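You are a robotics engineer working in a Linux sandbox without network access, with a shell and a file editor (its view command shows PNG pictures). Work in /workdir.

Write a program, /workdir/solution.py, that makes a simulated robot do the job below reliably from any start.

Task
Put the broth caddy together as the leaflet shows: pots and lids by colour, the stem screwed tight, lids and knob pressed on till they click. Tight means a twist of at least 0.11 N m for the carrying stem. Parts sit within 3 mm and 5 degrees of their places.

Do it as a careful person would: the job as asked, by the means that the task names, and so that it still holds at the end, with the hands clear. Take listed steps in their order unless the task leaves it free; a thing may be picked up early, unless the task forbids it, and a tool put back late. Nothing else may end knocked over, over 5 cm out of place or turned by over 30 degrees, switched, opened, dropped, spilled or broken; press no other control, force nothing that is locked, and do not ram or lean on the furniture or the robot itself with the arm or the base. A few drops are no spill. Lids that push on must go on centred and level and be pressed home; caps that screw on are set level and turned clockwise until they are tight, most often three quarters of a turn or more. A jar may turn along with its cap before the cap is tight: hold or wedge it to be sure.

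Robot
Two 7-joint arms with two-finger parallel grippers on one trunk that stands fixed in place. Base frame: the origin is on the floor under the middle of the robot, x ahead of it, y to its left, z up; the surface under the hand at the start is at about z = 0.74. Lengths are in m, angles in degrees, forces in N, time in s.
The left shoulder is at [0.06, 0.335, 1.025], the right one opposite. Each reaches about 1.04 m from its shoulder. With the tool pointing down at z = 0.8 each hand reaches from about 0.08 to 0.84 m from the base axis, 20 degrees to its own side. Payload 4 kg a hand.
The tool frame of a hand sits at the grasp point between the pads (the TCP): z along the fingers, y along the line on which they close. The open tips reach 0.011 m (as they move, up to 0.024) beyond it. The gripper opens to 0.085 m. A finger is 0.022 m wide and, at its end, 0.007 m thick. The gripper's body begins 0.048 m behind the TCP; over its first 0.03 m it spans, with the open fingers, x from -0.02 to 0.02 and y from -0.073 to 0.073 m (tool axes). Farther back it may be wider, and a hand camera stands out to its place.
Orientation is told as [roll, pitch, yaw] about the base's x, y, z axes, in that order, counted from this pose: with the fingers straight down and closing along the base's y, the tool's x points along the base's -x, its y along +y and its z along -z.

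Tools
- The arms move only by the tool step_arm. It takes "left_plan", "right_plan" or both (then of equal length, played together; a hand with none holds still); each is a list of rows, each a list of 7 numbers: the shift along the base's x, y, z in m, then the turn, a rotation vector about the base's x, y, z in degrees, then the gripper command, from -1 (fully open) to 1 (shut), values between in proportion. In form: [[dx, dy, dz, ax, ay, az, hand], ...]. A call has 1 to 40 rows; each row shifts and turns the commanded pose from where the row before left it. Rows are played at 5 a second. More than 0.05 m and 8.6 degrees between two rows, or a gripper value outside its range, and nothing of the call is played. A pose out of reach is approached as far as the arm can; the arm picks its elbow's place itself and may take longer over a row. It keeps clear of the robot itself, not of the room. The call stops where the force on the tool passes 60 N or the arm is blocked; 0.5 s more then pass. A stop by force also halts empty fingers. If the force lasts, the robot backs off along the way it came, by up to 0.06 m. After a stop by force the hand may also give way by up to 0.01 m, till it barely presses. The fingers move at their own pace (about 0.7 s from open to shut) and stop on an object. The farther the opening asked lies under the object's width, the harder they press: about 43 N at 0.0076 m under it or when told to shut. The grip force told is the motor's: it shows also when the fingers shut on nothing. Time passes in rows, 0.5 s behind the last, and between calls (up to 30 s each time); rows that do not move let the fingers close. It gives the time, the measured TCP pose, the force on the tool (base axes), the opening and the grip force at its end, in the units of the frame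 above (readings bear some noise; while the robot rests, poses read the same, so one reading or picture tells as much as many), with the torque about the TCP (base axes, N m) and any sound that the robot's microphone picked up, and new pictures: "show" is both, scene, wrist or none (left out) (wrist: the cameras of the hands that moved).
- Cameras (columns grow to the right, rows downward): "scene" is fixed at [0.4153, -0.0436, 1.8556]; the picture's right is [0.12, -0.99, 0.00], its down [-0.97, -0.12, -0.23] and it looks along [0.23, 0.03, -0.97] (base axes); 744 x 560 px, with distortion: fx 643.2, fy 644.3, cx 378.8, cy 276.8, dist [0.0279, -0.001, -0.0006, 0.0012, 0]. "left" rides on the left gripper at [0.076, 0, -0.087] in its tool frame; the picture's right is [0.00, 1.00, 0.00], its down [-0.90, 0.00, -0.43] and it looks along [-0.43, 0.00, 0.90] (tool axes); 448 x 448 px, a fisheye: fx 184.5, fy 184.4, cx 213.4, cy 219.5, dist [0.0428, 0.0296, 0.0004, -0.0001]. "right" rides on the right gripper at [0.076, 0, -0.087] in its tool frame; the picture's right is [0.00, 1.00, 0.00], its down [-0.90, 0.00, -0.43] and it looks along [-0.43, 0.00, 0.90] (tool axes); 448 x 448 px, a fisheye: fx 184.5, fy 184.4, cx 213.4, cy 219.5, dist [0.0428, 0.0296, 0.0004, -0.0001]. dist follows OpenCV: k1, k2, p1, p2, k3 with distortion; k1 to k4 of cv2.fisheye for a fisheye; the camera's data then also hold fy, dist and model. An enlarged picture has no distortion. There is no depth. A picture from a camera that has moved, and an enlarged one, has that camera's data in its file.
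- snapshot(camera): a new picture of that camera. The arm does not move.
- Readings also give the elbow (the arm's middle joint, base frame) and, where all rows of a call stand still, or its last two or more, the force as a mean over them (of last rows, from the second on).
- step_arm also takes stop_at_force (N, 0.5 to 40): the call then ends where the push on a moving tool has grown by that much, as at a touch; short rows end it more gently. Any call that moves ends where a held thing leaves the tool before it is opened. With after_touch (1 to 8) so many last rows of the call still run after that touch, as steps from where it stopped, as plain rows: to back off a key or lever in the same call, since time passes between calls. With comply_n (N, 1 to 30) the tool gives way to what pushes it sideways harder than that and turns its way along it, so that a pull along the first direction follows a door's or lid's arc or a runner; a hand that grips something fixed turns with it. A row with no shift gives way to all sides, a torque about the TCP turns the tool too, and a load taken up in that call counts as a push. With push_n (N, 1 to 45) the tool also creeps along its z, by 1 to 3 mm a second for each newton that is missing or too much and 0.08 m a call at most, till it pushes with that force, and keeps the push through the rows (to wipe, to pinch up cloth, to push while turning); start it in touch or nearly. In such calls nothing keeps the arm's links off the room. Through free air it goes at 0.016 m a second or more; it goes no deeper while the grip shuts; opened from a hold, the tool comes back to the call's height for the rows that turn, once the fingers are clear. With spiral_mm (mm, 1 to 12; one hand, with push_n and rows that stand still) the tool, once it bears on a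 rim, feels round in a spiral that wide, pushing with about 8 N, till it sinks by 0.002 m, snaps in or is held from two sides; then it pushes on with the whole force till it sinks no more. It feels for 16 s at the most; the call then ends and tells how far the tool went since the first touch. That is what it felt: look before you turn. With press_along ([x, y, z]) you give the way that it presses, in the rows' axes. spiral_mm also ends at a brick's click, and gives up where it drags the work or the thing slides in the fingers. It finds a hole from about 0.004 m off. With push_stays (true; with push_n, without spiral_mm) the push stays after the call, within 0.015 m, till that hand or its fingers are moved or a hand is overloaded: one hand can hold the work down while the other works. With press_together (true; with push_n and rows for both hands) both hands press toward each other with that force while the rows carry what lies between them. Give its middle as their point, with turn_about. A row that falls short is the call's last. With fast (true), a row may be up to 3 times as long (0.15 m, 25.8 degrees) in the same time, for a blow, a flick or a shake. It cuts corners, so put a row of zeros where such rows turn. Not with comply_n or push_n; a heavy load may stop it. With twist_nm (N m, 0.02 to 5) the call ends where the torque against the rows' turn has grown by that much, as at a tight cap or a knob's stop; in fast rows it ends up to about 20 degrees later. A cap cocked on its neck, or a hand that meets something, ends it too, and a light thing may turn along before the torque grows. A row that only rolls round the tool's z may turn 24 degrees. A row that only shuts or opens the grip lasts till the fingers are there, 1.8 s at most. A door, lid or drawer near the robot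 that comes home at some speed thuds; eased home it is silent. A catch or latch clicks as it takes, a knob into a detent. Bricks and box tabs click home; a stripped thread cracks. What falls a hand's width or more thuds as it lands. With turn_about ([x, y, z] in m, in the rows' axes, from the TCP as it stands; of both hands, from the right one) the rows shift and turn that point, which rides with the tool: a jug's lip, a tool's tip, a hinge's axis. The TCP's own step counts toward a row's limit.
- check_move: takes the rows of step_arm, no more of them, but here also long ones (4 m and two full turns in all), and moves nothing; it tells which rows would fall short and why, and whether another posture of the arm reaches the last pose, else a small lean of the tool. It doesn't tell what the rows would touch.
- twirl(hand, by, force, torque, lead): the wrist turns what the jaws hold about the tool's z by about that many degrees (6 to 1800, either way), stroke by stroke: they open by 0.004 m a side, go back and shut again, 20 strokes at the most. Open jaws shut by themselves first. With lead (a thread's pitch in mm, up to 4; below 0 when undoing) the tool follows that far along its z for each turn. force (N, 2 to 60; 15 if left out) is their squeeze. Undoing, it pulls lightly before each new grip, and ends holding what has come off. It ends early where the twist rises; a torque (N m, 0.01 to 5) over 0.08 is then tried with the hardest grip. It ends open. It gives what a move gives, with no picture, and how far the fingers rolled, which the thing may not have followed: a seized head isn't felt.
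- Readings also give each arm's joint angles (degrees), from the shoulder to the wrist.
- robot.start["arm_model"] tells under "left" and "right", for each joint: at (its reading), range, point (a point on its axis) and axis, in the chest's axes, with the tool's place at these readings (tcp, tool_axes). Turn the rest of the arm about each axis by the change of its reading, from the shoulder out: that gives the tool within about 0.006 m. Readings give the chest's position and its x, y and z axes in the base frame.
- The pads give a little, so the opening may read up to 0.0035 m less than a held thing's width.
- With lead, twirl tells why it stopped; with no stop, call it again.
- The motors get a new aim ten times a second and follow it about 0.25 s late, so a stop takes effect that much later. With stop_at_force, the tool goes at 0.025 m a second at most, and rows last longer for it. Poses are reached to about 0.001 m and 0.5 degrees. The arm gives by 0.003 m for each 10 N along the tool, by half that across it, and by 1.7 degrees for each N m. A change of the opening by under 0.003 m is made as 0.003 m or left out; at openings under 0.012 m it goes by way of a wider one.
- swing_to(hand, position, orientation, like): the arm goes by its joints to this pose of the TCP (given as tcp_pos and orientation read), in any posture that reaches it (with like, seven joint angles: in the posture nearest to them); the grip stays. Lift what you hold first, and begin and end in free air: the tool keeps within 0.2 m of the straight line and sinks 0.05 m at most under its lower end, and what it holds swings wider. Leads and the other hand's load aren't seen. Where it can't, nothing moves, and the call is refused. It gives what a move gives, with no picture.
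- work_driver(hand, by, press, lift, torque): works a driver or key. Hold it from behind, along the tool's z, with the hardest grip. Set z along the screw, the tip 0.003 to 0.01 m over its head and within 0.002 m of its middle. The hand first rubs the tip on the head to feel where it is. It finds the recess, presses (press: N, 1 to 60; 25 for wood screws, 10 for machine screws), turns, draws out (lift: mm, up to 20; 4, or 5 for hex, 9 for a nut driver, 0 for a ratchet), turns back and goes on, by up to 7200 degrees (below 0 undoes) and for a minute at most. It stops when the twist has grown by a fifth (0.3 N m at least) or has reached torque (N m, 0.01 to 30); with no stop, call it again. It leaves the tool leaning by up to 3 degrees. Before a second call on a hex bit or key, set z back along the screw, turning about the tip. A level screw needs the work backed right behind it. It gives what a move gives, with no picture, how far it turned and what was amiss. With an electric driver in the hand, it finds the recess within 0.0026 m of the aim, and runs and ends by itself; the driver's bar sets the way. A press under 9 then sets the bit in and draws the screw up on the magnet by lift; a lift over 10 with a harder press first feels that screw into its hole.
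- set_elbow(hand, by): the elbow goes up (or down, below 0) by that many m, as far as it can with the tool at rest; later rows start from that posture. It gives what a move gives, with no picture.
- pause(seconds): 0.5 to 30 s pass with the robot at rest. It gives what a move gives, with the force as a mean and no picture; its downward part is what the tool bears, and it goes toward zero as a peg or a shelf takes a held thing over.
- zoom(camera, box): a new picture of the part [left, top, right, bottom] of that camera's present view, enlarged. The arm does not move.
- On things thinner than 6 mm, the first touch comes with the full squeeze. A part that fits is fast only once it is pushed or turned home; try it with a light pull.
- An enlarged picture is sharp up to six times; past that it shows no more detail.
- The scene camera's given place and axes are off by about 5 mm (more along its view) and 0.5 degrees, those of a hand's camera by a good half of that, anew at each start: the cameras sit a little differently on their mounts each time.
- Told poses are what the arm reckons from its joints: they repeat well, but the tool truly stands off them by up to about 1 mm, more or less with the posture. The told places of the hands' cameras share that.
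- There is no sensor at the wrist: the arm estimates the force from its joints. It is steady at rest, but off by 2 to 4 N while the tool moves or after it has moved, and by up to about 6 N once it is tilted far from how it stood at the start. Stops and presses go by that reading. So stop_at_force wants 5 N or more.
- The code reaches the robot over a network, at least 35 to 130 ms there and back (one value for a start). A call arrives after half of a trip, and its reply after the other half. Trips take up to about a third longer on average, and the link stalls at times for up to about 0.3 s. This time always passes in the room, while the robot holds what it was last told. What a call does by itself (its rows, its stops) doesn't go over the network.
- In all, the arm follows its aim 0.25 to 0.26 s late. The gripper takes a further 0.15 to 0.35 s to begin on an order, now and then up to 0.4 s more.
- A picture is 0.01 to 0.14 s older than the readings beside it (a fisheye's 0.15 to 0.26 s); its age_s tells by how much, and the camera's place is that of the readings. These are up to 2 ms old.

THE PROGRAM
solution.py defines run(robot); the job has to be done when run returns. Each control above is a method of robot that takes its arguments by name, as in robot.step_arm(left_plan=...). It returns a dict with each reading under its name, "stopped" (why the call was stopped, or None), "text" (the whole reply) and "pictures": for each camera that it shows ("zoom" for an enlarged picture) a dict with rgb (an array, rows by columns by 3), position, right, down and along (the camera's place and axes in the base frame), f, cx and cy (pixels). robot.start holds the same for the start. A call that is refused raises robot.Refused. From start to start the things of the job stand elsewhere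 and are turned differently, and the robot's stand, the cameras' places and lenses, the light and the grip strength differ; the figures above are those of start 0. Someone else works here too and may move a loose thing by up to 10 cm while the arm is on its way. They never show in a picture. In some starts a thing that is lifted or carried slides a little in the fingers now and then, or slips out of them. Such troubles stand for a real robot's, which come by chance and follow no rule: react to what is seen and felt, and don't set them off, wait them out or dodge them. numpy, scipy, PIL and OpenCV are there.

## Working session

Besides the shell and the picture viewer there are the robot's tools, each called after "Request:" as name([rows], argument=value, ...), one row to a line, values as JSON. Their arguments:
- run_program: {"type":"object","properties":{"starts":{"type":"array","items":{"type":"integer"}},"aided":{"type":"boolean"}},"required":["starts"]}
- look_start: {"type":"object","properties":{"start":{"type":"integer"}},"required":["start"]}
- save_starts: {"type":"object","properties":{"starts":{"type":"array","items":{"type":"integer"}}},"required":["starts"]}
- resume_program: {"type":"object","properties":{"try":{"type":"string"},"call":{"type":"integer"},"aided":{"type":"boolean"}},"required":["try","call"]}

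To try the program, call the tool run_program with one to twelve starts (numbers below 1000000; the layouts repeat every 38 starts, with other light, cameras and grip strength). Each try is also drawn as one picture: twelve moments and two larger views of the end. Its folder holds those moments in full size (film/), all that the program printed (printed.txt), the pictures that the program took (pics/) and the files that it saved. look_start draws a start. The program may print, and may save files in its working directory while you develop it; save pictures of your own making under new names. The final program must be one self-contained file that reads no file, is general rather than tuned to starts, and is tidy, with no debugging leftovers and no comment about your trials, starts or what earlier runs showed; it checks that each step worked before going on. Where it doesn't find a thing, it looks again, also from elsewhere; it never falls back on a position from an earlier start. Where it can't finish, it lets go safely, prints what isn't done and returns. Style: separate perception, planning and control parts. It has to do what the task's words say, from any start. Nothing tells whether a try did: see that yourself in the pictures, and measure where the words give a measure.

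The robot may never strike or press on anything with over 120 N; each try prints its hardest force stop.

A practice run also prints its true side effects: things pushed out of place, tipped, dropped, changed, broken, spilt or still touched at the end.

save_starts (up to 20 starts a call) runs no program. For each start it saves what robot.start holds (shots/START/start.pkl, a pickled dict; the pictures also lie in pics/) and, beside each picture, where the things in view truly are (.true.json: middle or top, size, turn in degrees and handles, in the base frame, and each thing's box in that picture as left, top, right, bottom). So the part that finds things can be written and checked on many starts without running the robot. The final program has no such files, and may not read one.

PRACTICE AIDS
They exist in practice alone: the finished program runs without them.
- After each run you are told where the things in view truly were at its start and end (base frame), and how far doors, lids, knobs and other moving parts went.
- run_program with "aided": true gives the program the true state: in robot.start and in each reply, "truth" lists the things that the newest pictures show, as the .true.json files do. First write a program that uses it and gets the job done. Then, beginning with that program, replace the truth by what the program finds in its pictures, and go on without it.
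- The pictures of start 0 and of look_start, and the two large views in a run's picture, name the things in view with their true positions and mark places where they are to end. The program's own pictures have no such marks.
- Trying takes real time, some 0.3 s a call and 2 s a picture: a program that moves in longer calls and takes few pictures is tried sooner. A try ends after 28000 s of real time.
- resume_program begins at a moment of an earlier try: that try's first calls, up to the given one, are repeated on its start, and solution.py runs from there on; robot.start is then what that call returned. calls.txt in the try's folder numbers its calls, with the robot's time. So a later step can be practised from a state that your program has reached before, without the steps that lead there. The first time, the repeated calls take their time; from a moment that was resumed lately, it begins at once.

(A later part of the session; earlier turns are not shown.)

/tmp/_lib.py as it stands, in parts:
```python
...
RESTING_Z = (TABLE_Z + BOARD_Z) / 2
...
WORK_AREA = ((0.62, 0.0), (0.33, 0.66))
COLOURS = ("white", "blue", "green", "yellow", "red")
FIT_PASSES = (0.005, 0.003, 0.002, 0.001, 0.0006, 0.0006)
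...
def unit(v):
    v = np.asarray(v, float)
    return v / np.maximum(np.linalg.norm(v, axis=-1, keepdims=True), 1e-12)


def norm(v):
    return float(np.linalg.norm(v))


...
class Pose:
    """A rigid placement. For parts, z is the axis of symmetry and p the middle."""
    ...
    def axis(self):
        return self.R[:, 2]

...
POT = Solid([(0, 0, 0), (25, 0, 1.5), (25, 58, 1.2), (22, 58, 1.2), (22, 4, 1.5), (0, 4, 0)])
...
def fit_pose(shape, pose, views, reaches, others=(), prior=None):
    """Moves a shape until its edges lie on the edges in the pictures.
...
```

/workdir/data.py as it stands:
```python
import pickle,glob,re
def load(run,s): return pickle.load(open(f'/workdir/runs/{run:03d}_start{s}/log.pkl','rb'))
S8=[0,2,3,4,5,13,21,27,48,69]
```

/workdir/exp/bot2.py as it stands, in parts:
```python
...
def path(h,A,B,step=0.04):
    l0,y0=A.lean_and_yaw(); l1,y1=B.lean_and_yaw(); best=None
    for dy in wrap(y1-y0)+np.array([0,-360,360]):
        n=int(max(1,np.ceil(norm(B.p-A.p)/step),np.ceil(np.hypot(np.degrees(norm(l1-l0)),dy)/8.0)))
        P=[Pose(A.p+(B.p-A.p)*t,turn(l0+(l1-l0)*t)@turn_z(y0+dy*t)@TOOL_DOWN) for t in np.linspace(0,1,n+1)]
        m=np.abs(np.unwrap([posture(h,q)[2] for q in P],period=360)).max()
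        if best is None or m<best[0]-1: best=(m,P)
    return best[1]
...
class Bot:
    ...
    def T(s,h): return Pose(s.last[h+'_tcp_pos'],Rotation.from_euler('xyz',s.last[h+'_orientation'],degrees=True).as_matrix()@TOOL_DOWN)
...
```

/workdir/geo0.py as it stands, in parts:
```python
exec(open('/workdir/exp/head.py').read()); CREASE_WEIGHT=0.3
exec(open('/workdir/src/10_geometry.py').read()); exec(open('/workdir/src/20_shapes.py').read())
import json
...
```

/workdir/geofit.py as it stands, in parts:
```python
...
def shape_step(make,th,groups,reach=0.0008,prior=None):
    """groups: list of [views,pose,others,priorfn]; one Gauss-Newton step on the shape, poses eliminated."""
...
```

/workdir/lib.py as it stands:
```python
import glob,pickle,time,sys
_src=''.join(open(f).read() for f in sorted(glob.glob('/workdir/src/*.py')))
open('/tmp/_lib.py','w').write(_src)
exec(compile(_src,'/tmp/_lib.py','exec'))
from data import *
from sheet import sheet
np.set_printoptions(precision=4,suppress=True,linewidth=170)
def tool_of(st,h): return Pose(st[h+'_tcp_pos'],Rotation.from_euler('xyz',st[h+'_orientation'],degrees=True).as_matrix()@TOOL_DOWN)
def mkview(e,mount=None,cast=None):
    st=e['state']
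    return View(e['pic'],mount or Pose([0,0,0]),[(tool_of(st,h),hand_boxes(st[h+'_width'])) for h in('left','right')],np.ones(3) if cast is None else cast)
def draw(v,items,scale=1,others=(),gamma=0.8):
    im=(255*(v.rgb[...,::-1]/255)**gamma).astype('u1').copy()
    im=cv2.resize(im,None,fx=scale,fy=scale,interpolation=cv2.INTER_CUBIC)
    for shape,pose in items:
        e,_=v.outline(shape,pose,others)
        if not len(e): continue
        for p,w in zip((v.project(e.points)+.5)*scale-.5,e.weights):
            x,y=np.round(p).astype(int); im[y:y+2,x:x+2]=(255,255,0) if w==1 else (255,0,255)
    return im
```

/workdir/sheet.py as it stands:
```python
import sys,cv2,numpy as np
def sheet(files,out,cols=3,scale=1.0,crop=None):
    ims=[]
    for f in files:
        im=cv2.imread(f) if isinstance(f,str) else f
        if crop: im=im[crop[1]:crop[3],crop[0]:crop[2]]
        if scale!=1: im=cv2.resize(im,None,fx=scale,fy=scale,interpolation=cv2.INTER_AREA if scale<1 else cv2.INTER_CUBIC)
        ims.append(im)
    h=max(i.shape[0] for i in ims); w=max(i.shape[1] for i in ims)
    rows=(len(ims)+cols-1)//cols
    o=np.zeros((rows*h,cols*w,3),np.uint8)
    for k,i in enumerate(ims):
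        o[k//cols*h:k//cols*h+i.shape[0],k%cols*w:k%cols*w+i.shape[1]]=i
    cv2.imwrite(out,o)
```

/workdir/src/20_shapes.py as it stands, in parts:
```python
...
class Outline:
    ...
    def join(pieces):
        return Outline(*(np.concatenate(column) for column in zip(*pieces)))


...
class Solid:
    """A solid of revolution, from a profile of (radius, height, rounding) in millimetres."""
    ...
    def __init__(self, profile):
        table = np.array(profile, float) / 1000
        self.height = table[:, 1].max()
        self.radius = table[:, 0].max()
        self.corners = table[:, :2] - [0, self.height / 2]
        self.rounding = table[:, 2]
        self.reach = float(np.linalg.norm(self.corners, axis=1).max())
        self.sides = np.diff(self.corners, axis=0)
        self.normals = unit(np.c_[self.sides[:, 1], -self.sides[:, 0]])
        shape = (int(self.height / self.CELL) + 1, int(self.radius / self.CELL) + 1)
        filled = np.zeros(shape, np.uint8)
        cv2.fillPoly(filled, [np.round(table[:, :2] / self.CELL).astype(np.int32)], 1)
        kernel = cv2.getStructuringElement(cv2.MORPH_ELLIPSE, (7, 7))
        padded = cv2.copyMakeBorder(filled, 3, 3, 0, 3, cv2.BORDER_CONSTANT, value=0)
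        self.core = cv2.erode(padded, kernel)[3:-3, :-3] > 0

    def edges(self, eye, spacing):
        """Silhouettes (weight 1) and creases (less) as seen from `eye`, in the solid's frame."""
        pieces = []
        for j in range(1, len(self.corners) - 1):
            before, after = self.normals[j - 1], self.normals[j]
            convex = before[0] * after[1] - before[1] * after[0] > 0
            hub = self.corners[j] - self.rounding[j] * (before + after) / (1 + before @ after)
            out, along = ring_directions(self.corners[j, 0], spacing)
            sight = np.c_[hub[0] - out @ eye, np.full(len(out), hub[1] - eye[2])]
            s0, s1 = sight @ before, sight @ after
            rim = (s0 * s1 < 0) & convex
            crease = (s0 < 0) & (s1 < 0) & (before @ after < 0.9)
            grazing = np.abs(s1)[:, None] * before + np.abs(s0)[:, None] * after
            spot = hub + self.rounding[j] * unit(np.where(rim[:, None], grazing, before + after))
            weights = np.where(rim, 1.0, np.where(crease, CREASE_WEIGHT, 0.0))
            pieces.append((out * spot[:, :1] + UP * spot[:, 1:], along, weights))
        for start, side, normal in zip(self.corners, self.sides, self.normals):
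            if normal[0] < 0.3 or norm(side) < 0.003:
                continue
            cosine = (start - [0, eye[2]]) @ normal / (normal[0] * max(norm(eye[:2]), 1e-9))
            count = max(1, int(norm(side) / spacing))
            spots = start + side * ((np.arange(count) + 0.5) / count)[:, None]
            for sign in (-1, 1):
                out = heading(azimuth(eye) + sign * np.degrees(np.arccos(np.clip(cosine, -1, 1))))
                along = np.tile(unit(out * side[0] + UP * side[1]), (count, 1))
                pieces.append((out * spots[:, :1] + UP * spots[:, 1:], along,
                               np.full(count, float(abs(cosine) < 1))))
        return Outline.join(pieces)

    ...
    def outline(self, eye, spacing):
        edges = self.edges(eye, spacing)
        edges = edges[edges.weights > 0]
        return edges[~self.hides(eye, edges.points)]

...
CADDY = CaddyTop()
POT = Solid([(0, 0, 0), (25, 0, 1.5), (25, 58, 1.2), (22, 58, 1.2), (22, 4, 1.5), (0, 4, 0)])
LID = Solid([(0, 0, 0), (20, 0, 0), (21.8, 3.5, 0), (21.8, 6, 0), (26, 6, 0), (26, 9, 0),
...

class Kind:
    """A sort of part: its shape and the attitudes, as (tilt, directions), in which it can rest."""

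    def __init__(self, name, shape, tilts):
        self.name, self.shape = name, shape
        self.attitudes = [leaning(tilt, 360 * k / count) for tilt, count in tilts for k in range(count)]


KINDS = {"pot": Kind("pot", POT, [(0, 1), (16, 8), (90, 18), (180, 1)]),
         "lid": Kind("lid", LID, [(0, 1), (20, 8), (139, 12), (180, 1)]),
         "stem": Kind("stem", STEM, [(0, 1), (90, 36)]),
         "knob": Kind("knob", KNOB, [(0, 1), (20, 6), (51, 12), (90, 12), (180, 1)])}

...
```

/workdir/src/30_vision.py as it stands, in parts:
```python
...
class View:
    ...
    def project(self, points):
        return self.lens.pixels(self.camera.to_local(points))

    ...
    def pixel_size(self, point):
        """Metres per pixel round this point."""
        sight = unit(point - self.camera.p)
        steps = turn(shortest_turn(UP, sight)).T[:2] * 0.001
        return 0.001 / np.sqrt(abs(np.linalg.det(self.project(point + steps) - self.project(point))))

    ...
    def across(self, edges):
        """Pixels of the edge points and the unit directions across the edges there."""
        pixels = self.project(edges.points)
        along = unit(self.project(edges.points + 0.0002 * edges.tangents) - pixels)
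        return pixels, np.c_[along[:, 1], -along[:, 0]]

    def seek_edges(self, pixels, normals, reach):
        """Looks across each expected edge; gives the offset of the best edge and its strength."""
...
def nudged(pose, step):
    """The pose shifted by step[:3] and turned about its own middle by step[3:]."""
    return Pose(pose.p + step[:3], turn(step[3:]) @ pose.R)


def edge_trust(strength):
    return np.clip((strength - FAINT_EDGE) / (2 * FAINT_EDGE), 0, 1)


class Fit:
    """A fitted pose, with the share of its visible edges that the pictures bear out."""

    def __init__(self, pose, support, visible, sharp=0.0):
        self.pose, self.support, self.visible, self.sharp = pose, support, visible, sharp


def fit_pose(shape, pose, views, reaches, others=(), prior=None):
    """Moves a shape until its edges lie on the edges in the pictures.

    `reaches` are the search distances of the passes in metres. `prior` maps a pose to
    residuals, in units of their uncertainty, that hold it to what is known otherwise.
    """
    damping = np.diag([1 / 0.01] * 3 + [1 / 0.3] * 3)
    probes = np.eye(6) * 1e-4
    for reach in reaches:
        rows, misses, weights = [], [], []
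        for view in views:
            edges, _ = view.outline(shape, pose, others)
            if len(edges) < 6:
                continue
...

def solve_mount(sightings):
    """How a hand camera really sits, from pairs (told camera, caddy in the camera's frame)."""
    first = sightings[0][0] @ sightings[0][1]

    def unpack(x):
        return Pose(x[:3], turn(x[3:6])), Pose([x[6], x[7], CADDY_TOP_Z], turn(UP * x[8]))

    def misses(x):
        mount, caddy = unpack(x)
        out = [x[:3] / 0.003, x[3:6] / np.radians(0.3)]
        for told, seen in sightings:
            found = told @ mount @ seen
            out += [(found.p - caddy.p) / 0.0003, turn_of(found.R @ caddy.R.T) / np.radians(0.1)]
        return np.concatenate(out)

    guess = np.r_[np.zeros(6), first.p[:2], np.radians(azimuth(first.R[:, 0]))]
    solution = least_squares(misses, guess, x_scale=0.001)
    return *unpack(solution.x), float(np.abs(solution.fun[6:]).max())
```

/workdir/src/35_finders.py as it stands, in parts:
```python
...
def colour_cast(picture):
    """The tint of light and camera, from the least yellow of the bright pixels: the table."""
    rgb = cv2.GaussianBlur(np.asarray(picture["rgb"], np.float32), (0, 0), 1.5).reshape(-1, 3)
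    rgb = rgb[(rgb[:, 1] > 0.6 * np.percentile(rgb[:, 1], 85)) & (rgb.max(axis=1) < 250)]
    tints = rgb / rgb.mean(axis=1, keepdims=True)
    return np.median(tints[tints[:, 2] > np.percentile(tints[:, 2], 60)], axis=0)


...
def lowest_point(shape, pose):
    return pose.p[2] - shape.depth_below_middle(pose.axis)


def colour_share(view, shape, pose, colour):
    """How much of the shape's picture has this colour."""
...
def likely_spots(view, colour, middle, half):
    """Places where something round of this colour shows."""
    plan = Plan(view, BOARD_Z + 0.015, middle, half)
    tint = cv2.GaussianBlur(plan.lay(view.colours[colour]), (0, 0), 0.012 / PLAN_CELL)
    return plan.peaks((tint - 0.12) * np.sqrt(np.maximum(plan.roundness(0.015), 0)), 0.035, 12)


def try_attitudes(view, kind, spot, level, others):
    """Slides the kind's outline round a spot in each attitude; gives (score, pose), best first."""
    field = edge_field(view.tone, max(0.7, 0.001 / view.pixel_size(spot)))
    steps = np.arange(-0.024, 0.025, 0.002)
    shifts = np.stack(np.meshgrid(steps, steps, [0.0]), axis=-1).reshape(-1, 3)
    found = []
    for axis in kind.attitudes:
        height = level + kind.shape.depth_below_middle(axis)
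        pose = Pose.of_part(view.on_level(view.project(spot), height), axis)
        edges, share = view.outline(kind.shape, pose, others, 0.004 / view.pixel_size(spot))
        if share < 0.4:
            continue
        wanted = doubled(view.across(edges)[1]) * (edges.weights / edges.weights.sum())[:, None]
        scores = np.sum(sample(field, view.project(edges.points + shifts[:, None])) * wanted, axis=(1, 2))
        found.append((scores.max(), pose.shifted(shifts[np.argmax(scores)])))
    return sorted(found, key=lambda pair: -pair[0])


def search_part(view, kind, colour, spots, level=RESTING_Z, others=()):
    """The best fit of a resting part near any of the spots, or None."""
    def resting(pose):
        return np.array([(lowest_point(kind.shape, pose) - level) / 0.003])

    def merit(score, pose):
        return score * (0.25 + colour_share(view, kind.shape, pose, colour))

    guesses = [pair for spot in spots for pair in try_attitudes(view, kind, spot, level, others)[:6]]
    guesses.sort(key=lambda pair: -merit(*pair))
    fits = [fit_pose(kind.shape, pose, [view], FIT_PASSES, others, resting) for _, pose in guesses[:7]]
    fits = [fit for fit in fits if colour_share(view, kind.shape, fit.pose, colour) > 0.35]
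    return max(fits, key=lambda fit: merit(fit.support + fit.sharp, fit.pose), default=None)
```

View /workdir/pics/a.png

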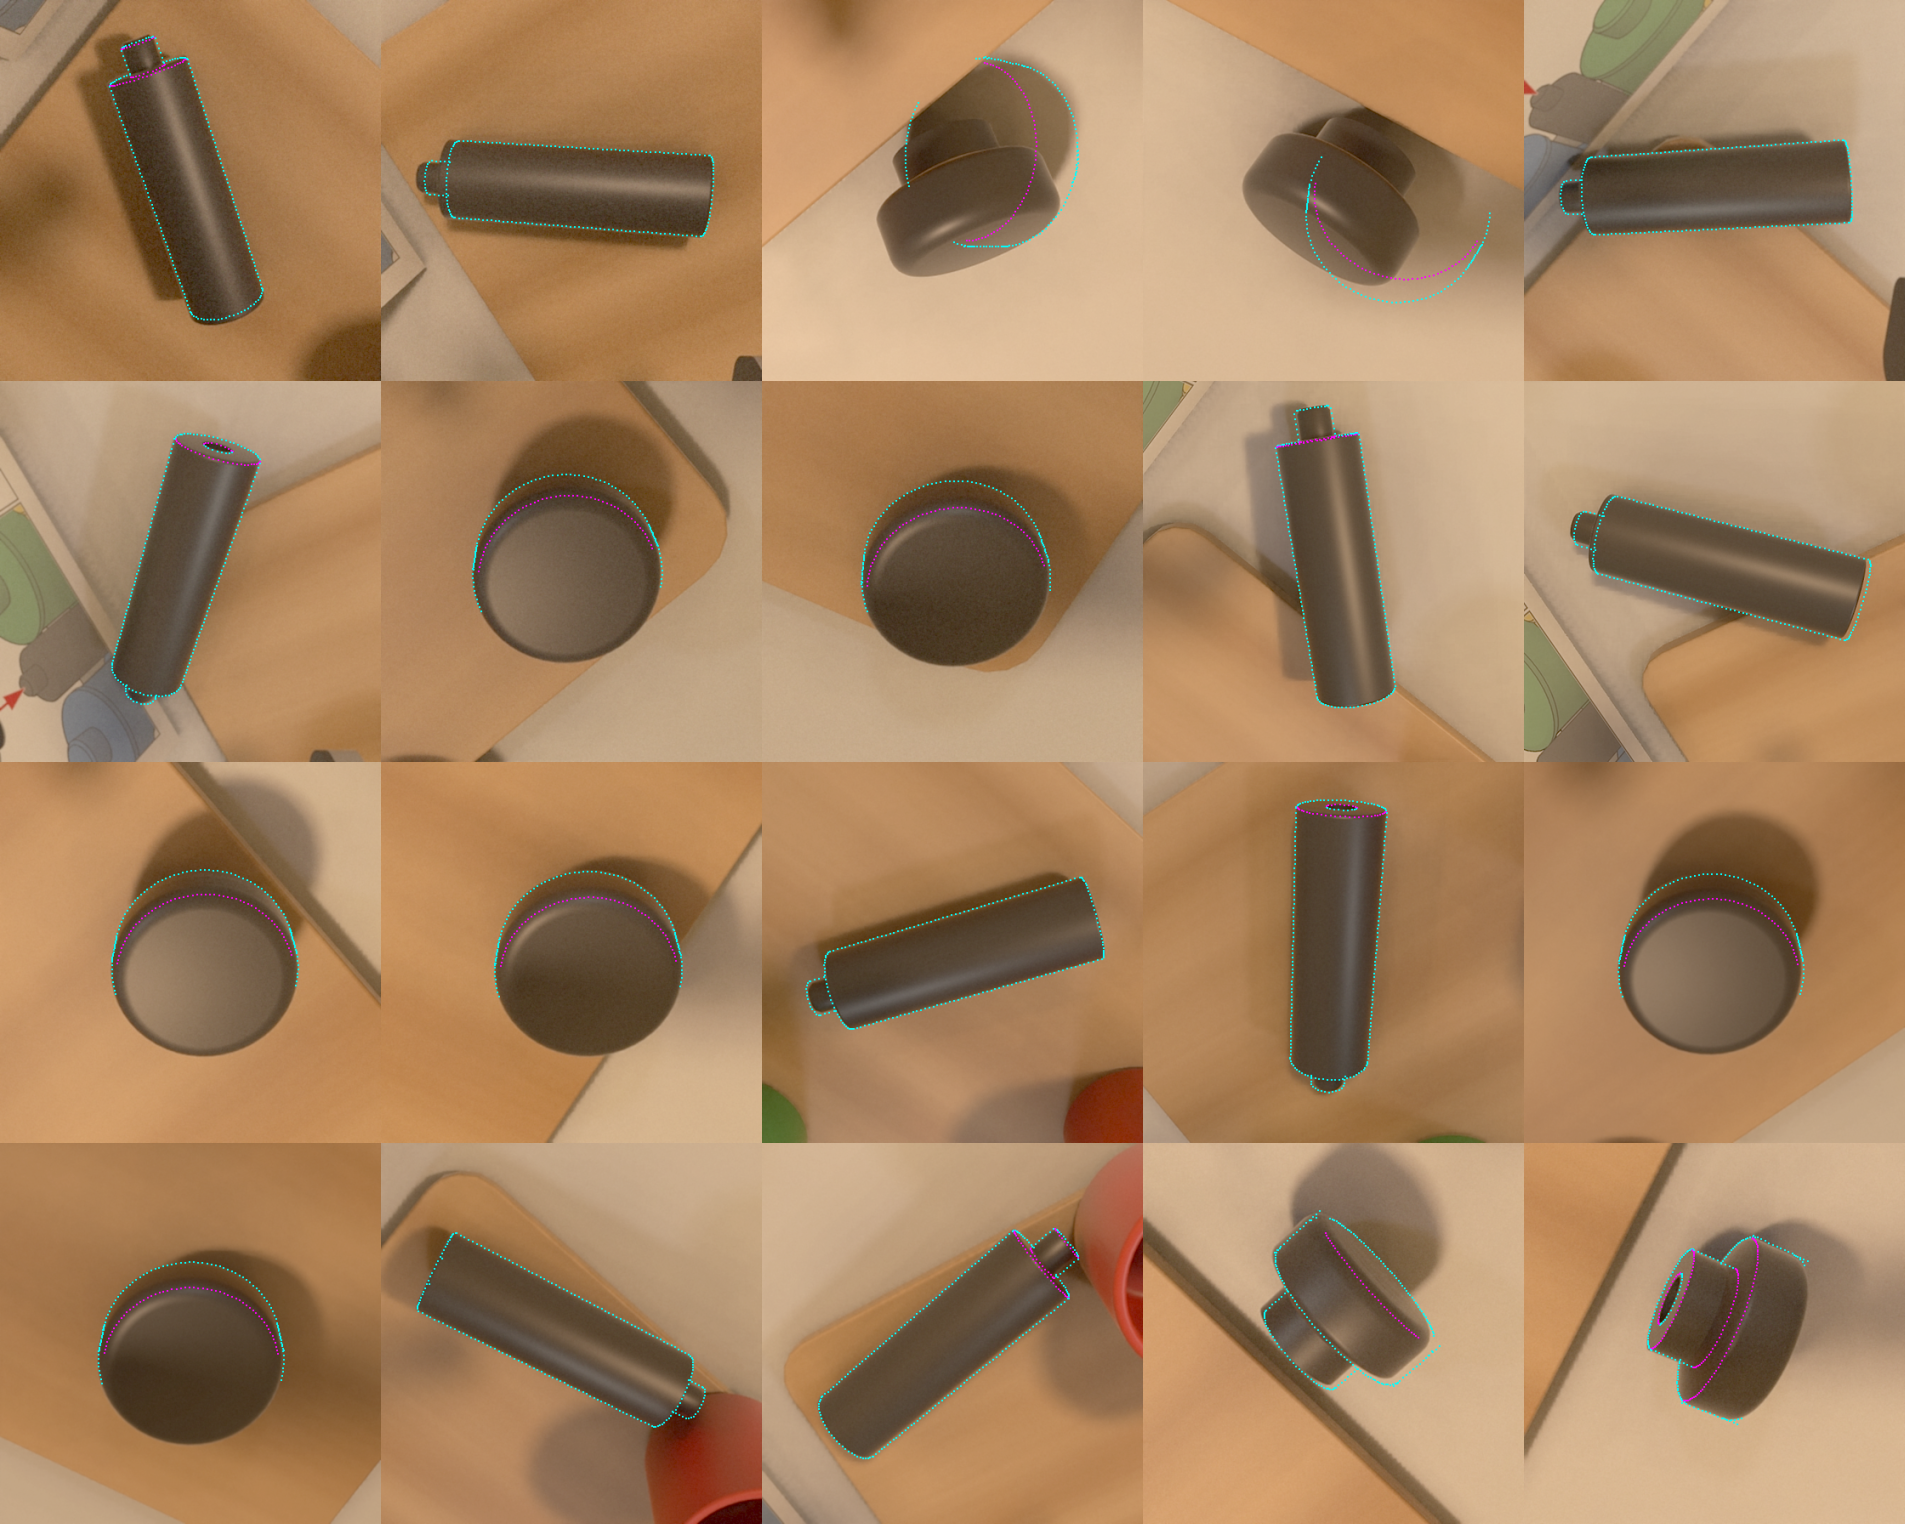

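```bash
cd /workdir && python - <<'E'
s=open('/workdir/src/20_shapes.py').read()
s=s.replace("""        shape = (int(self.height / self.CELL) + 1, int(self.radius / self.CELL) + 1)
        filled = np.zeros(shape, np.uint8)
        cv2.fillPoly(filled, [np.round(table[:, :2] / self.CELL).astype(np.int32)], 1)
""","""        before, after = np.roll(self.normals, 1, axis=0), self.normals
        self.hubs = self.corners[:-1] - (self.rounding[:-1, None] * (before + after)
                                         / np.maximum(1 + np.sum(before * after, axis=1), 0.1)[:, None])
        bevelled = self.hubs[:, None] + self.rounding[:-1, None, None] * np.stack([before, after], axis=1)
        polygon = np.vstack([*bevelled, self.corners[-1]]) + [0, self.height / 2]
        filled = np.zeros((int(self.height / self.CELL) + 1, int(self.radius / self.CELL) + 1), np.uint8)
        cv2.fillPoly(filled, [np.round(polygon / self.CELL).astype(np.int32)], 1)
""")
s=s.replace("""            before, after = self.normals[j - 1], self.normals[j]
            convex = before[0] * after[1] - before[1] * after[0] > 0
            hub = self.corners[j] - self.rounding[j] * (before + after) / (1 + before @ after)
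""","""            before, after, hub = self.normals[j - 1], self.normals[j], self.hubs[j]
            convex = before[0] * after[1] - before[1] * after[0] > 0
""")
s=s.replace("(22, 4, 1.5), (0, 4, 0)])","(22, 4, 0), (0, 4, 0)])")
open('/workdir/src/20_shapes.py','w').write(s)
E
sed -i 's/if k in(.stem.,.knob.) and s in(0,3,4,27,21): ims+=.*/if (k=="knob" and s in(0,27,3)) or (k=="lid" and s in (0,13) and len(ims)<13) or (k=="pot" and s in (48,69) and len(ims)<20): ims+=[draw(v,[(S,f.pose)],gamma=.55) for v in views]/' geo3.py && python geo3.py
```

```text
1.7 1.1 1.8 1.3 1.7 2.1 1.7 1.4 1.8 1.6 1.1 1.4 2.5 1.7 0.9 0.9 0.8 1.5 0.8 1.4 
```

View /workdir/pics/a.png

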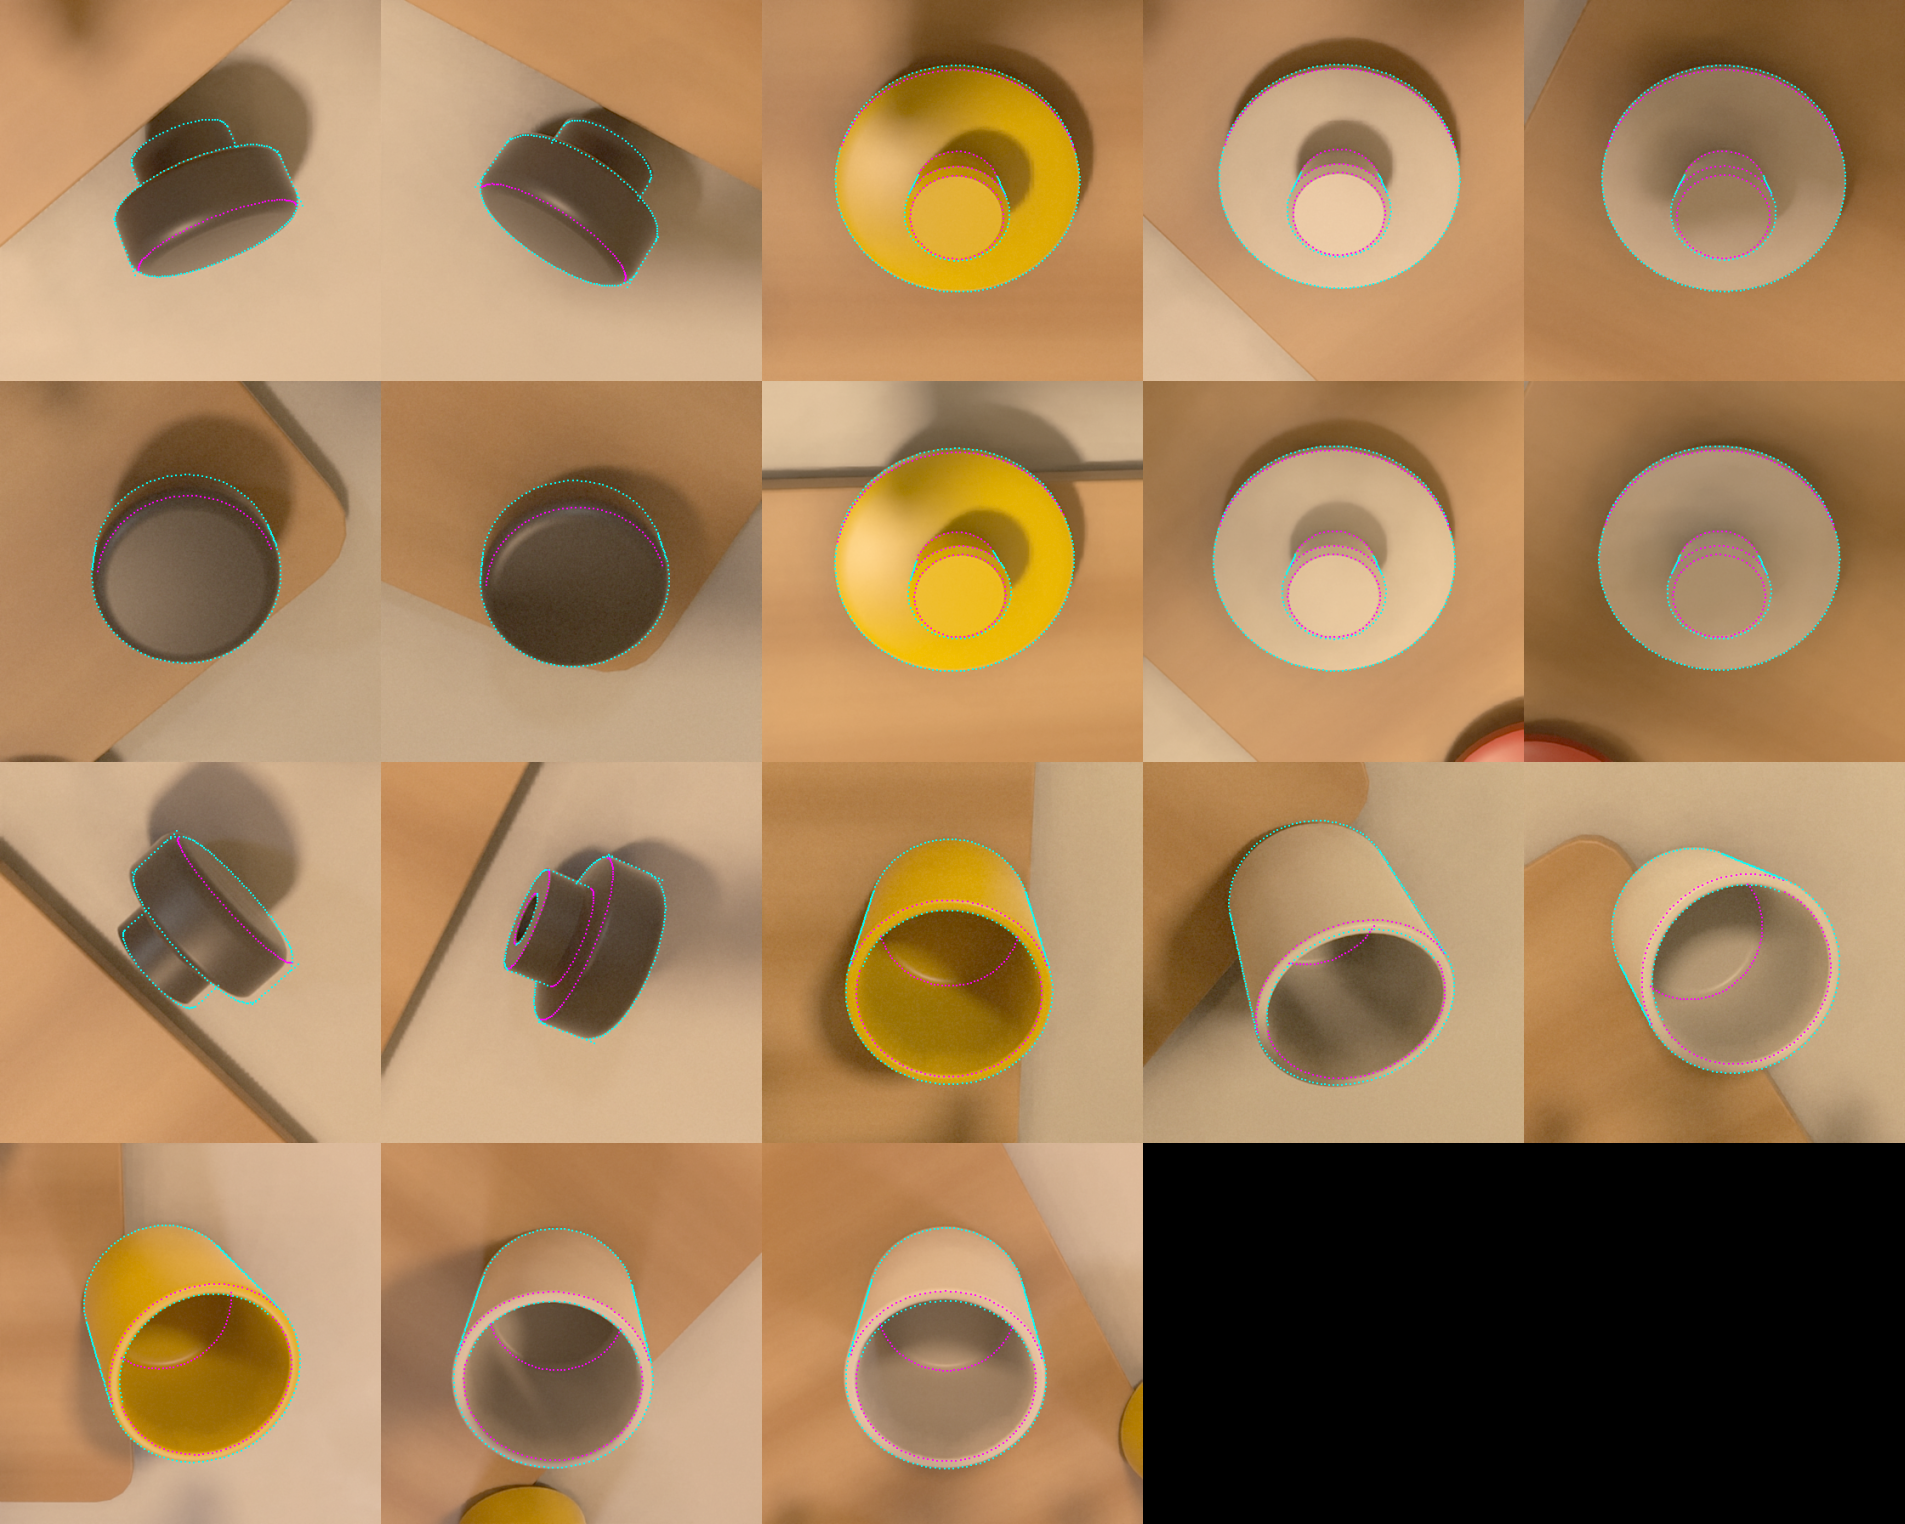

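```bash
cd /workdir && python - <<'E'
s=open('/workdir/src/20_shapes.py').read()
s=s.replace("""        self.sides = np.diff(self.corners, axis=0)
        self.normals = unit(np.c_[self.sides[:, 1], -self.sides[:, 0]])
""","""        sides = np.diff(self.corners, axis=0)
        self.normals = unit(np.c_[sides[:, 1], -sides[:, 0]])
""")
s=s.replace("""        polygon = np.vstack([*bevelled, self.corners[-1]]) + [0, self.height / 2]
""","""        polygon = np.vstack([*bevelled, self.corners[-1]])
        self.starts, self.sides = polygon[1::2], polygon[2::2] - polygon[1::2]
        polygon = polygon + [0, self.height / 2]
""")
s=s.replace("zip(self.corners, self.sides, self.normals)","zip(self.starts, self.sides, self.normals)")
open('/workdir/src/20_shapes.py','w').write(s)
E
cat > geo4.py <<'E'
from geofit import *
M=pickle.load(open('mounts.pkl','rb')); P=pickle.load(open('poses.pkl','rb'))
MK={'pot':(lambda t:Solid([(0,0,0),(t[4],0,t[0]),(t[4],58,t[1]),(t[2],58,t[3]),(t[2],t[5],0),(0,t[5],0)]),[1.5,1.2,22,1.2,25,4]),
'stem':(lambda t:Solid([(0,15,0),(t[0],15,0),(t[0],0,0),(t[5],0,t[1]),(t[5],t[2],t[1]),(t[3],t[2],0),(t[3],89,t[4]),(0,89,0)]),[4.2,.8,80,5.5,.8,12.5]),
'knob':(lambda t:Solid([(0,10,0),(t[0],10,0),(t[0],0,0),(t[1],0,.5),(t[1],t[2],0),(19,t[2],t[3]),(19,t[5],t[4]),(0,t[5],0)]),[5.7,11.2,10,2,4,24]),
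'lid':(lambda t:Solid([(0,0,0),(20,0,0),(21.8,3.5,0),(21.8,6,0),(26,t[0],0),(26,t[1],0),(t[2],t[3],0),(t[4],t[5],0),(t[6],t[7],0),(0,t[7],0)]),[6,9,9,10.6,10.5,22,9.25,23.5])}
for k in sys.argv[1:]:
    G=[]; cache={}
    for s,n,kk,p,R,tilt,sup in P:
        if kk!=k or sup<.6: continue
        D=cache.get(s) or cache.setdefault(s,load(8,s)['log']); t=D[-1]['truth'][n]
        for e in [e for e in D if e['name']==n]:
            v=mkview(e,Pose(*M[s,e['cam']]))
            pr=(lambda t:(lambda P: np.r_[(P.p[2]-t['centre'][2])/0.0015,(P.tilt-t['tilt'])/0.7] if t['tilt'] else np.r_[(P.p[2]-t['centre'][2])/0.0015,P.axis[:2]/0.005]))(t)
            G.append([[v],fit_pose(KINDS[k].shape,Pose(p,R),[v],FIT_PASSES[2:],prior=pr).pose,pr,t])
    G=G[:24]
    make,th=MK[k]; th=np.array(th,float)
    for it in range(4):
        th,res,sd=shape_step(make,th,G)
    print(k,len(G),th.round(2),round(res,2),sd.round(2),'dz',np.mean([g[1].p[2]-g[3]['centre'][2] for g in G])*1e3,np.std([g[1].p[2]-g[3]['centre'][2] for g in G])*1e3)
E
python geo4.py pot stem & python geo4.py knob lid; wait
```

```text
pot 24 [ 3.28  0.6  22.08  0.09 24.9   5.22] 0.26 [0.2  0.06 0.05 0.11 0.05 0.23] dz -0.02088525708385247 0.3377710297232557
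stem 16 [ 4.18  0.94 79.91  4.92  1.77 12.34] 0.37 [0.16 0.13 0.08 0.04 0.23 0.02] dz -0.10934451102710685 0.7423024852599341
knob 20 [ 5.4  11.46 10.19  1.71  4.17 24.29] 0.33 [0.23 0.05 0.08 0.17 0.11 0.07] dz -0.8159267426272987 0.43649356483620694
lid 24 [ 5.35  8.24  9.1  10.16 10.51 21.24  9.   22.78] 0.23 [0.35 0.35 0.04 0.38 0.01 0.35 0.02 0.35] dz -0.1969894782227847 0.4296619678246315
```

```bash
cd /workdir && python - <<'E'
s=open('/workdir/src/20_shapes.py').read()
i=s.index('POT = Solid'); j=s.index('class Kind')
s=s[:i]+'''POT = Solid([(0, 0, 0), (24.9, 0, 3), (24.9, 58, 0.6), (22.1, 58, 0), (22.1, 5, 0), (0, 5, 0)])
LID = Solid([(0, 0, 0), (20, 0, 0), (21.8, 3.5, 0), (21.8, 6, 0), (26, 6, 0), (26, 9, 0),
             (9.1, 10.8, 0), (10.5, 22, 0), (9, 23.5, 0), (0, 23.5, 0)])
STEM = Solid([(0, 15, 0), (4.2, 15, 0), (4.2, 0, 0), (12.4, 0, 0.9), (12.4, 80, 0.9),
              (4.9, 80, 0), (4.9, 89, 1.6), (0, 89, 0)])
KNOB = Solid([(0, 10, 0), (5.3, 10, 0), (5.3, 0, 0), (11.4, 0, 0.5), (11.4, 10, 0),
              (18.9, 10, 1.7), (18.9, 24, 4.1), (0, 24, 0)])


'''+s[j:]
open('/workdir/src/20_shapes.py','w').write(s)
s=open('/workdir/src/30_vision.py').read()
i=s.index('class Fit:'); j=s.index('def fit_pose')
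s=s[:i]+'''class Fit:
    """A fitted pose and how well the picture bears it out.

    support:  the share of the visible edges that show in the picture
    visible:  the share of the shape's edges that the camera can see
    evidence: the length of edge that shows, less the length that is missing
    """

    def __init__(self, shape, pose, view, others=()):
        self.pose, self.support, self.evidence = pose, 0.0, 0.0
        edges, self.visible = view.outline(shape, pose, others)
        if len(edges) >= 6:
            offsets, strength = view.seek_edges(*view.across(edges), 2.0)
            slack = max(0.7, 0.0004 / view.pixel_size(pose.p))
            shows = edge_trust(strength) * np.exp(-0.5 * (offsets / slack) ** 2)
            self.support = float(np.average(shows, weights=edges.weights))
            self.evidence = float(np.sum(np.sqrt(edges.weights) * shows - edges.weights * (1 - shows)))


'''+s[j:]
i=s.index('def fit_pose'); j=s.index('def solve_mount')
s=s[:i]+'''def fit_pose(view, shape, pose, prior=None, others=(), reaches=FIT_PASSES):
    """Moves a shape until its edges lie on the edges in the picture.

    `prior` maps a pose to residuals, in units of their uncertainty, that hold it to what is
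    known otherwise. `reaches` are the search distances of the passes.
    """
    damping = np.diag([1 / 0.01] * 3 + [1 / 0.3] * 3) ** 2
    probes = np.eye(6) * 1e-4
    for reach in reaches:
        edges, _ = view.outline(shape, pose, others)
        if len(edges) < 6:
            break
        pixels, normals = view.across(edges)
        span = float(np.clip(reach / view.pixel_size(pose.p), 1.5, 30))
        offsets, strength = view.seek_edges(pixels, normals, span)
        moved = [edges.points + d[:3] + np.cross(d[3:], edges.points - pose.p) for d in probes]
        scale = max(0.3 * span, 0.5)
        rows = np.sum((view.project(np.array(moved)) - pixels) * normals, axis=2).T / 1e-4 / scale
        misses, weights = offsets / scale, 0.1 * edges.weights * edge_trust(strength)
        base, pull, step = damping, np.zeros(6), np.zeros(6)
        if prior is not None:
            now = prior(pose)
            slopes = np.array([prior(nudged(pose, d)) - now for d in probes]).T / 1e-4
            base, pull = base + slopes.T @ slopes, -slopes.T @ now
        for softness in (3.0, 1.5, 1.0, 1.0):
            w = weights / (1 + ((misses - rows @ step) / softness) ** 2) ** 2
            step = np.linalg.solve(base + rows.T @ (rows * w[:, None]), pull + rows.T @ (w * misses))
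        pose = nudged(pose, step)
    return Fit(shape, pose, view, others)


'''+s[j:]
open('/workdir/src/30_vision.py','w').write(s)
s=open('/workdir/src/35_finders.py').read()
i=s.index('def search_part')
s=s[:i]+'''def search_part(view, kind, colour, spots, level=RESTING_Z, others=()):
    """The best fit of a resting part near any of the spots, or None."""
    def resting(pose):
        return np.array([(lowest_point(kind.shape, pose) - level) / 0.002])

    def merit(score, pose):
        usual = 1.0 if pose.tilt < kind.usual_tilt else 0.7
        return score * usual * (0.25 + colour_share(view, kind.shape, pose, colour))

    guesses = [pair for spot in spots for pair in try_attitudes(view, kind, spot, level, others)]
    guesses.sort(key=lambda pair: -merit(*pair))
    fits = [fit_pose(view, kind.shape, pose, resting, others) for _, pose in guesses[:8]]
    fits = [fit for fit in fits if fit.evidence > 0 and fit.visible > 0.4
            and colour_share(view, kind.shape, fit.pose, colour) > 0.35]
    return max(fits, key=lambda fit: merit(fit.evidence, fit.pose), default=None)


'''
s=s.replace('''    """Slides the kind's outline round a spot in each attitude; gives (score, pose), best first."""''','''    """Slides the kind's outline round a spot in each attitude; gives the best (score, pose)s."""''')
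s=s.replace("""    return sorted(found, key=lambda pair: -pair[0])
""","""    return found[:1] + sorted(found[1:], key=lambda pair: -pair[0])[:7]
""")
open('/workdir/src/35_finders.py','w').write(s)
s=open('/workdir/src/20_shapes.py').read()
s=s.replace("""    def __init__(self, name, shape, tilts):
        self.name, self.shape = name, shape
""","""    def __init__(self, name, shape, usual_tilt, tilts):
        self.name, self.shape, self.usual_tilt = name, shape, usual_tilt
""").replace('POT, [(0, 1)','POT, 30, [(0, 1)').replace('LID, [(0, 1)','LID, 30, [(0, 1)').replace('STEM, [(0, 1)','STEM, 180, [(0, 1)').replace('KNOB, [(0, 1)','KNOB, 15, [(0, 1)')
open('/workdir/src/20_shapes.py','w').write(s)
E
cat > t_find.py <<'E'
from lib import *
def name_of(k,c): return {'pot':f'{c} broth pot','lid':f'{c} pot lid','stem':'carrying stem','knob':'carrying knob'}[k]
M=pickle.load(open('mounts.pkl','rb'))
for s in [int(a) for a in sys.argv[1:]] or S8:
    D=load(8,s)['log']; T=D[-1]['truth']; c=T['broth caddy']
    cast={e['cam']:colour_cast(e['pic']) for e in D if e['name']=='survey'}
    for e in D:
        if e['name'] in('survey',):
            t=time.time(); v=mkview(e,Pose(*M[s,e['cam']]),cast=cast[e['cam']]); out=[]; taken=[]
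            for k,col in ([('pot',c) for c in COLOURS[::-1]]+[('stem','black')] if e['cam']=='left' else [('lid',c) for c in COLOURS[::-1]]+[('knob','black')]):
                tt=T[name_of(k,col)]
                spots=likely_spots(v,col,*WORK_AREA); spots=[p for p in spots if norm(p[:2]-c['centre'][:2])>.1 and all(norm(p-q)>.035 for q in taken)]
                rank=[i for i,p in enumerate(spots) if norm(p[:2]-tt['centre'][:2])<.035]
                f=search_part(v,KINDS[k],col,spots[:5 if col in('white','black') else 2])
                if f is None: out.append(f'{col[:3]} NONE r{rank[:1]}'); continue
                err=norm(f.pose.p-tt['centre'])*1e3; taken.append(f.pose.p)
                out.append(f"{col[:3]} r{rank[:1]} e{err:.0f} t{f.pose.tilt-tt['tilt']:.0f} s{f.support:.2f}"+(' !!!'+str(f.pose.p.round(2)) if err>12 or abs(f.pose.tilt-tt['tilt'])>12 else ''))
            print(s,e['cam'][0],' | '.join(out),'%.0fs'%(time.time()-t),flush=True)
E
python t_find.py 0 2 3 4 5 > /tmp/o1 & python t_find.py 13 21 27 48 69 > /tmp/o2; wait; cat /tmp/o1 /tmp/o2
```

```text
0 l red r[0] e3 t176 s0.69 !!![0.67 0.12 0.77] | yel r[0] e3 t1 s0.60 | gre r[0] e4 t-1 s0.66 | blu r[0] e4 t150 s0.73 !!![0.64 0.36 0.78] | whi r[0] e10 t18 s0.67 !!![0.54 0.16 0.78] | bla r[4] e5 t1 s0.74 10s
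0 r red r[0] e3 t7 s0.70 | yel r[0] e4 t1 s0.86 | gre r[0] e4 t3 s0.84 | blu r[0] e4 t1 s0.70 | whi r[0] e5 t1 s0.79 | bla r[] e346 t-45 s0.59 !!![ 0.88 -0.16  0.76] 9s
2 l red r[0] e4 t1 s0.54 | yel r[0] e4 t1 s0.63 | gre NONE r[0] | blu r[0] e6 t-5 s0.65 | whi r[0] e12 t5 s0.56 !!![0.46 0.13 0.78] | bla r[2] e5 t0 s0.76 7s
2 r red r[0] e3 t3 s0.83 | yel r[0] e5 t1 s0.80 | gre r[0] e2 t6 s0.87 | blu r[0] e4 t2 s0.69 | whi r[2] e2 t6 s0.82 | bla r[8] e294 t90 s0.51 !!![ 0.84 -0.17  0.76] 6s
3 l red r[0] e3 t177 s0.63 !!![0.68 0.17 0.77] | yel r[0] e4 t1 s0.55 | gre r[0] e5 t1 s0.59 | blu r[0] e7 t19 s0.54 !!![0.65 0.29 0.78] | whi r[0] e7 t17 s0.64 !!![0.57 0.13 0.78] | bla r[0] e4 t-1 s0.64 7s
3 r red r[0] e4 t4 s0.69 | yel r[0] e5 t2 s0.78 | gre r[0] e5 t2 s0.84 | blu r[0] e8 t4 s0.71 | whi r[1] e4 t2 s0.80 | bla r[0] e3 t7 s0.78 7s
4 l red r[0] e5 t0 s0.70 | yel r[0] e4 t1 s0.63 | gre r[0] e5 t0 s0.60 | blu r[0] e5 t8 s0.67 | whi r[0] e4 t0 s0.78 | bla r[3] e7 t2 s0.73 7s
4 r red r[0] e5 t2 s0.77 | yel r[0] e4 t5 s0.82 | gre r[0] e4 t3 s0.88 | blu r[0] e4 t4 s0.70 | whi r[1] e4 t6 s0.80 | bla r[1] e4 t7 s0.84 8s
5 l red r[0] e4 t178 s0.68 !!![0.66 0.1  0.77] | yel r[0] e3 t178 s0.79 !!![0.53 0.29 0.77] | gre r[0] e4 t1 s0.67 | blu r[0] e6 t14 s0.61 !!![0.65 0.25 0.78] | whi r[0] e11 t1 s0.50 | bla r[6] e15 t0 s0.79 !!![0.74 0.06 0.76] 9s
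5 r red r[0] e5 t4 s0.76 | yel r[0] e7 t3 s0.70 | gre r[0] e4 t6 s0.83 | blu r[0] e4 t2 s0.71 | whi r[2] e4 t4 s0.83 | bla r[0] e4 t0 s0.78 16s
13 l red r[0] e4 t1 s0.50 | yel r[0] e2 t-15 s0.57 !!![0.59 0.41 0.77] | gre r[0] e5 t1 s0.68 | blu r[0] e4 t1 s0.55 | whi r[1] e7 t16 s0.68 !!![0.55 0.23 0.78] | bla r[3] e184 t-84 s0.67 !!![0.67 0.24 0.79] 7s
13 r red r[0] e4 t2 s0.86 | yel r[0] e4 t2 s0.78 | gre r[0] e4 t2 s0.83 | blu r[0] e3 t7 s0.70 | whi r[1] e3 t4 s0.85 | bla r[0] e4 t2 s0.84 7s
21 l red r[0] e4 t1 s0.53 | yel r[0] e4 t1 s0.57 | gre r[0] e4 t1 s0.54 | blu r[0] e5 t-7 s0.65 | whi r[0] e369 t77 s0.64 !!![0.83 0.12 0.77] | bla r[0] e1 t-5 s0.90 7s
21 r red r[0] e14 t152 s0.68 !!![ 0.53 -0.47  0.76] | yel r[0] e3 t5 s0.79 | gre r[0] e3 t10 s0.81 | blu r[0] e6 t4 s0.71 | whi r[3] e3 t4 s0.82 | bla r[1] e3 t11 s0.78 6s
27 l red r[0] e4 t178 s0.83 !!![0.65 0.09 0.77] | yel r[0] e4 t1 s0.58 | gre r[0] e4 t0 s0.57 | blu r[0] e3 t13 s0.51 !!![0.59 0.28 0.78] | whi NONE r[0] | bla r[0] e9 t-4 s0.56 7s
27 r red r[0] e3 t6 s0.75 | yel r[0] e5 t0 s0.88 | gre r[0] e3 t3 s0.89 | blu r[0] e4 t2 s0.75 | whi r[1] e6 t0 s0.72 | bla r[1] e4 t-64 s0.70 !!![ 0.8  -0.36  0.76] 7s
48 l red r[0] e3 t177 s0.61 !!![0.66 0.15 0.77] | yel r[0] e5 t10 s0.56 | gre r[0] e4 t1 s0.72 | blu r[0] e7 t18 s0.69 !!![0.67 0.24 0.78] | whi r[0] e366 t80 s0.70 !!![0.87 0.12 0.77] | bla r[1] e14 t-1 s0.68 !!![0.73 0.11 0.76] 8s
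48 r red r[0] e4 t2 s0.78 | yel r[0] e4 t0 s0.88 | gre r[0] e4 t1 s0.85 | blu r[0] e3 t4 s0.65 | whi r[1] e4 t2 s0.84 | bla r[2] e3 t4 s0.78 14s
69 l red r[0] e3 t177 s0.60 !!![0.66 0.15 0.77] | yel r[0] e10 t5 s0.52 | gre r[0] e6 t1 s0.79 | blu r[0] e4 t1 s0.54 | whi r[0] e10 t22 s0.68 !!![0.5  0.24 0.78] | bla r[1] e1 t-6 s0.85 13s
69 r red r[0] e15 t142 s0.66 !!![ 0.49 -0.41  0.76] | yel r[0] e4 t2 s0.83 | gre r[0] e3 t5 s0.83 | blu r[0] e3 t5 s0.78 | whi r[0] e4 t3 s0.77 | bla r[3] e7 t-40 s0.56 !!![ 0.73 -0.43  0.76] 11s
```

```bash
cd /workdir && cat > /tmp/a.py <<'E'
import sys; sys.path.insert(0,'/workdir')
from lib import *
M=pickle.load(open('mounts.pkl','rb')); ims=[]
for s,col in ((0,'red'),(0,'white'),(2,'green'),(3,'blue'),(5,'yellow'),(27,'white'),(48,'blue'),(69,'white')):
    D=load(8,s)['log']; T=D[-1]['truth']; e=D[0]
    v=mkview(e,Pose(*M[s,'left']),cast=colour_cast(e['pic'])); t=T[col+' broth pot']
    f=search_part(v,KINDS['pot'],col,[np.array(t['centre'])])
    g=fit_pose(v,POT,Pose(t['centre']),prior=lambda P:np.r_[P.axis[:2]/.01,(P.p[2]-t['centre'][2])/.001])
    print(s,col,t['tilt'],f and (round(f.pose.tilt),round(f.support,2),round(f.evidence,1)),round(g.support,2),round(g.evidence,1),len(v.outline(POT,g.pose)[0]))
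    x,y=(v.project(np.array(t['centre']))*5).astype(int)
    for q in (f,g):
        im=draw(v,[(POT,q.pose)] if q else [],5,gamma=.6); ims.append(cv2.copyMakeBorder(im,200,200,200,200,0)[y+20:y+380,x+20:x+380])
sheet(ims,'pics/a.png',4)
E
python /tmp/a.py
```

```text
0 red 0 (176, 0.69, 29.5) 0.52 10.7 130
0 white 0 (18, 0.66, 34.9) 0.59 24.0 132
2 green 0 None 0.33 -27.1 134
3 blue 0 (177, 0.58, 12.3) 0.41 -12.6 132
5 yellow 0 (178, 0.79, 43.1) 0.6 25.1 130
27 white 0 (9, 0.49, 2.9) 0.4 -15.1 127
48 blue 0 (17, 0.68, 38.1) 0.52 10.3 134
69 white 0 (22, 0.68, 37.8) 0.65 34.6 130
```

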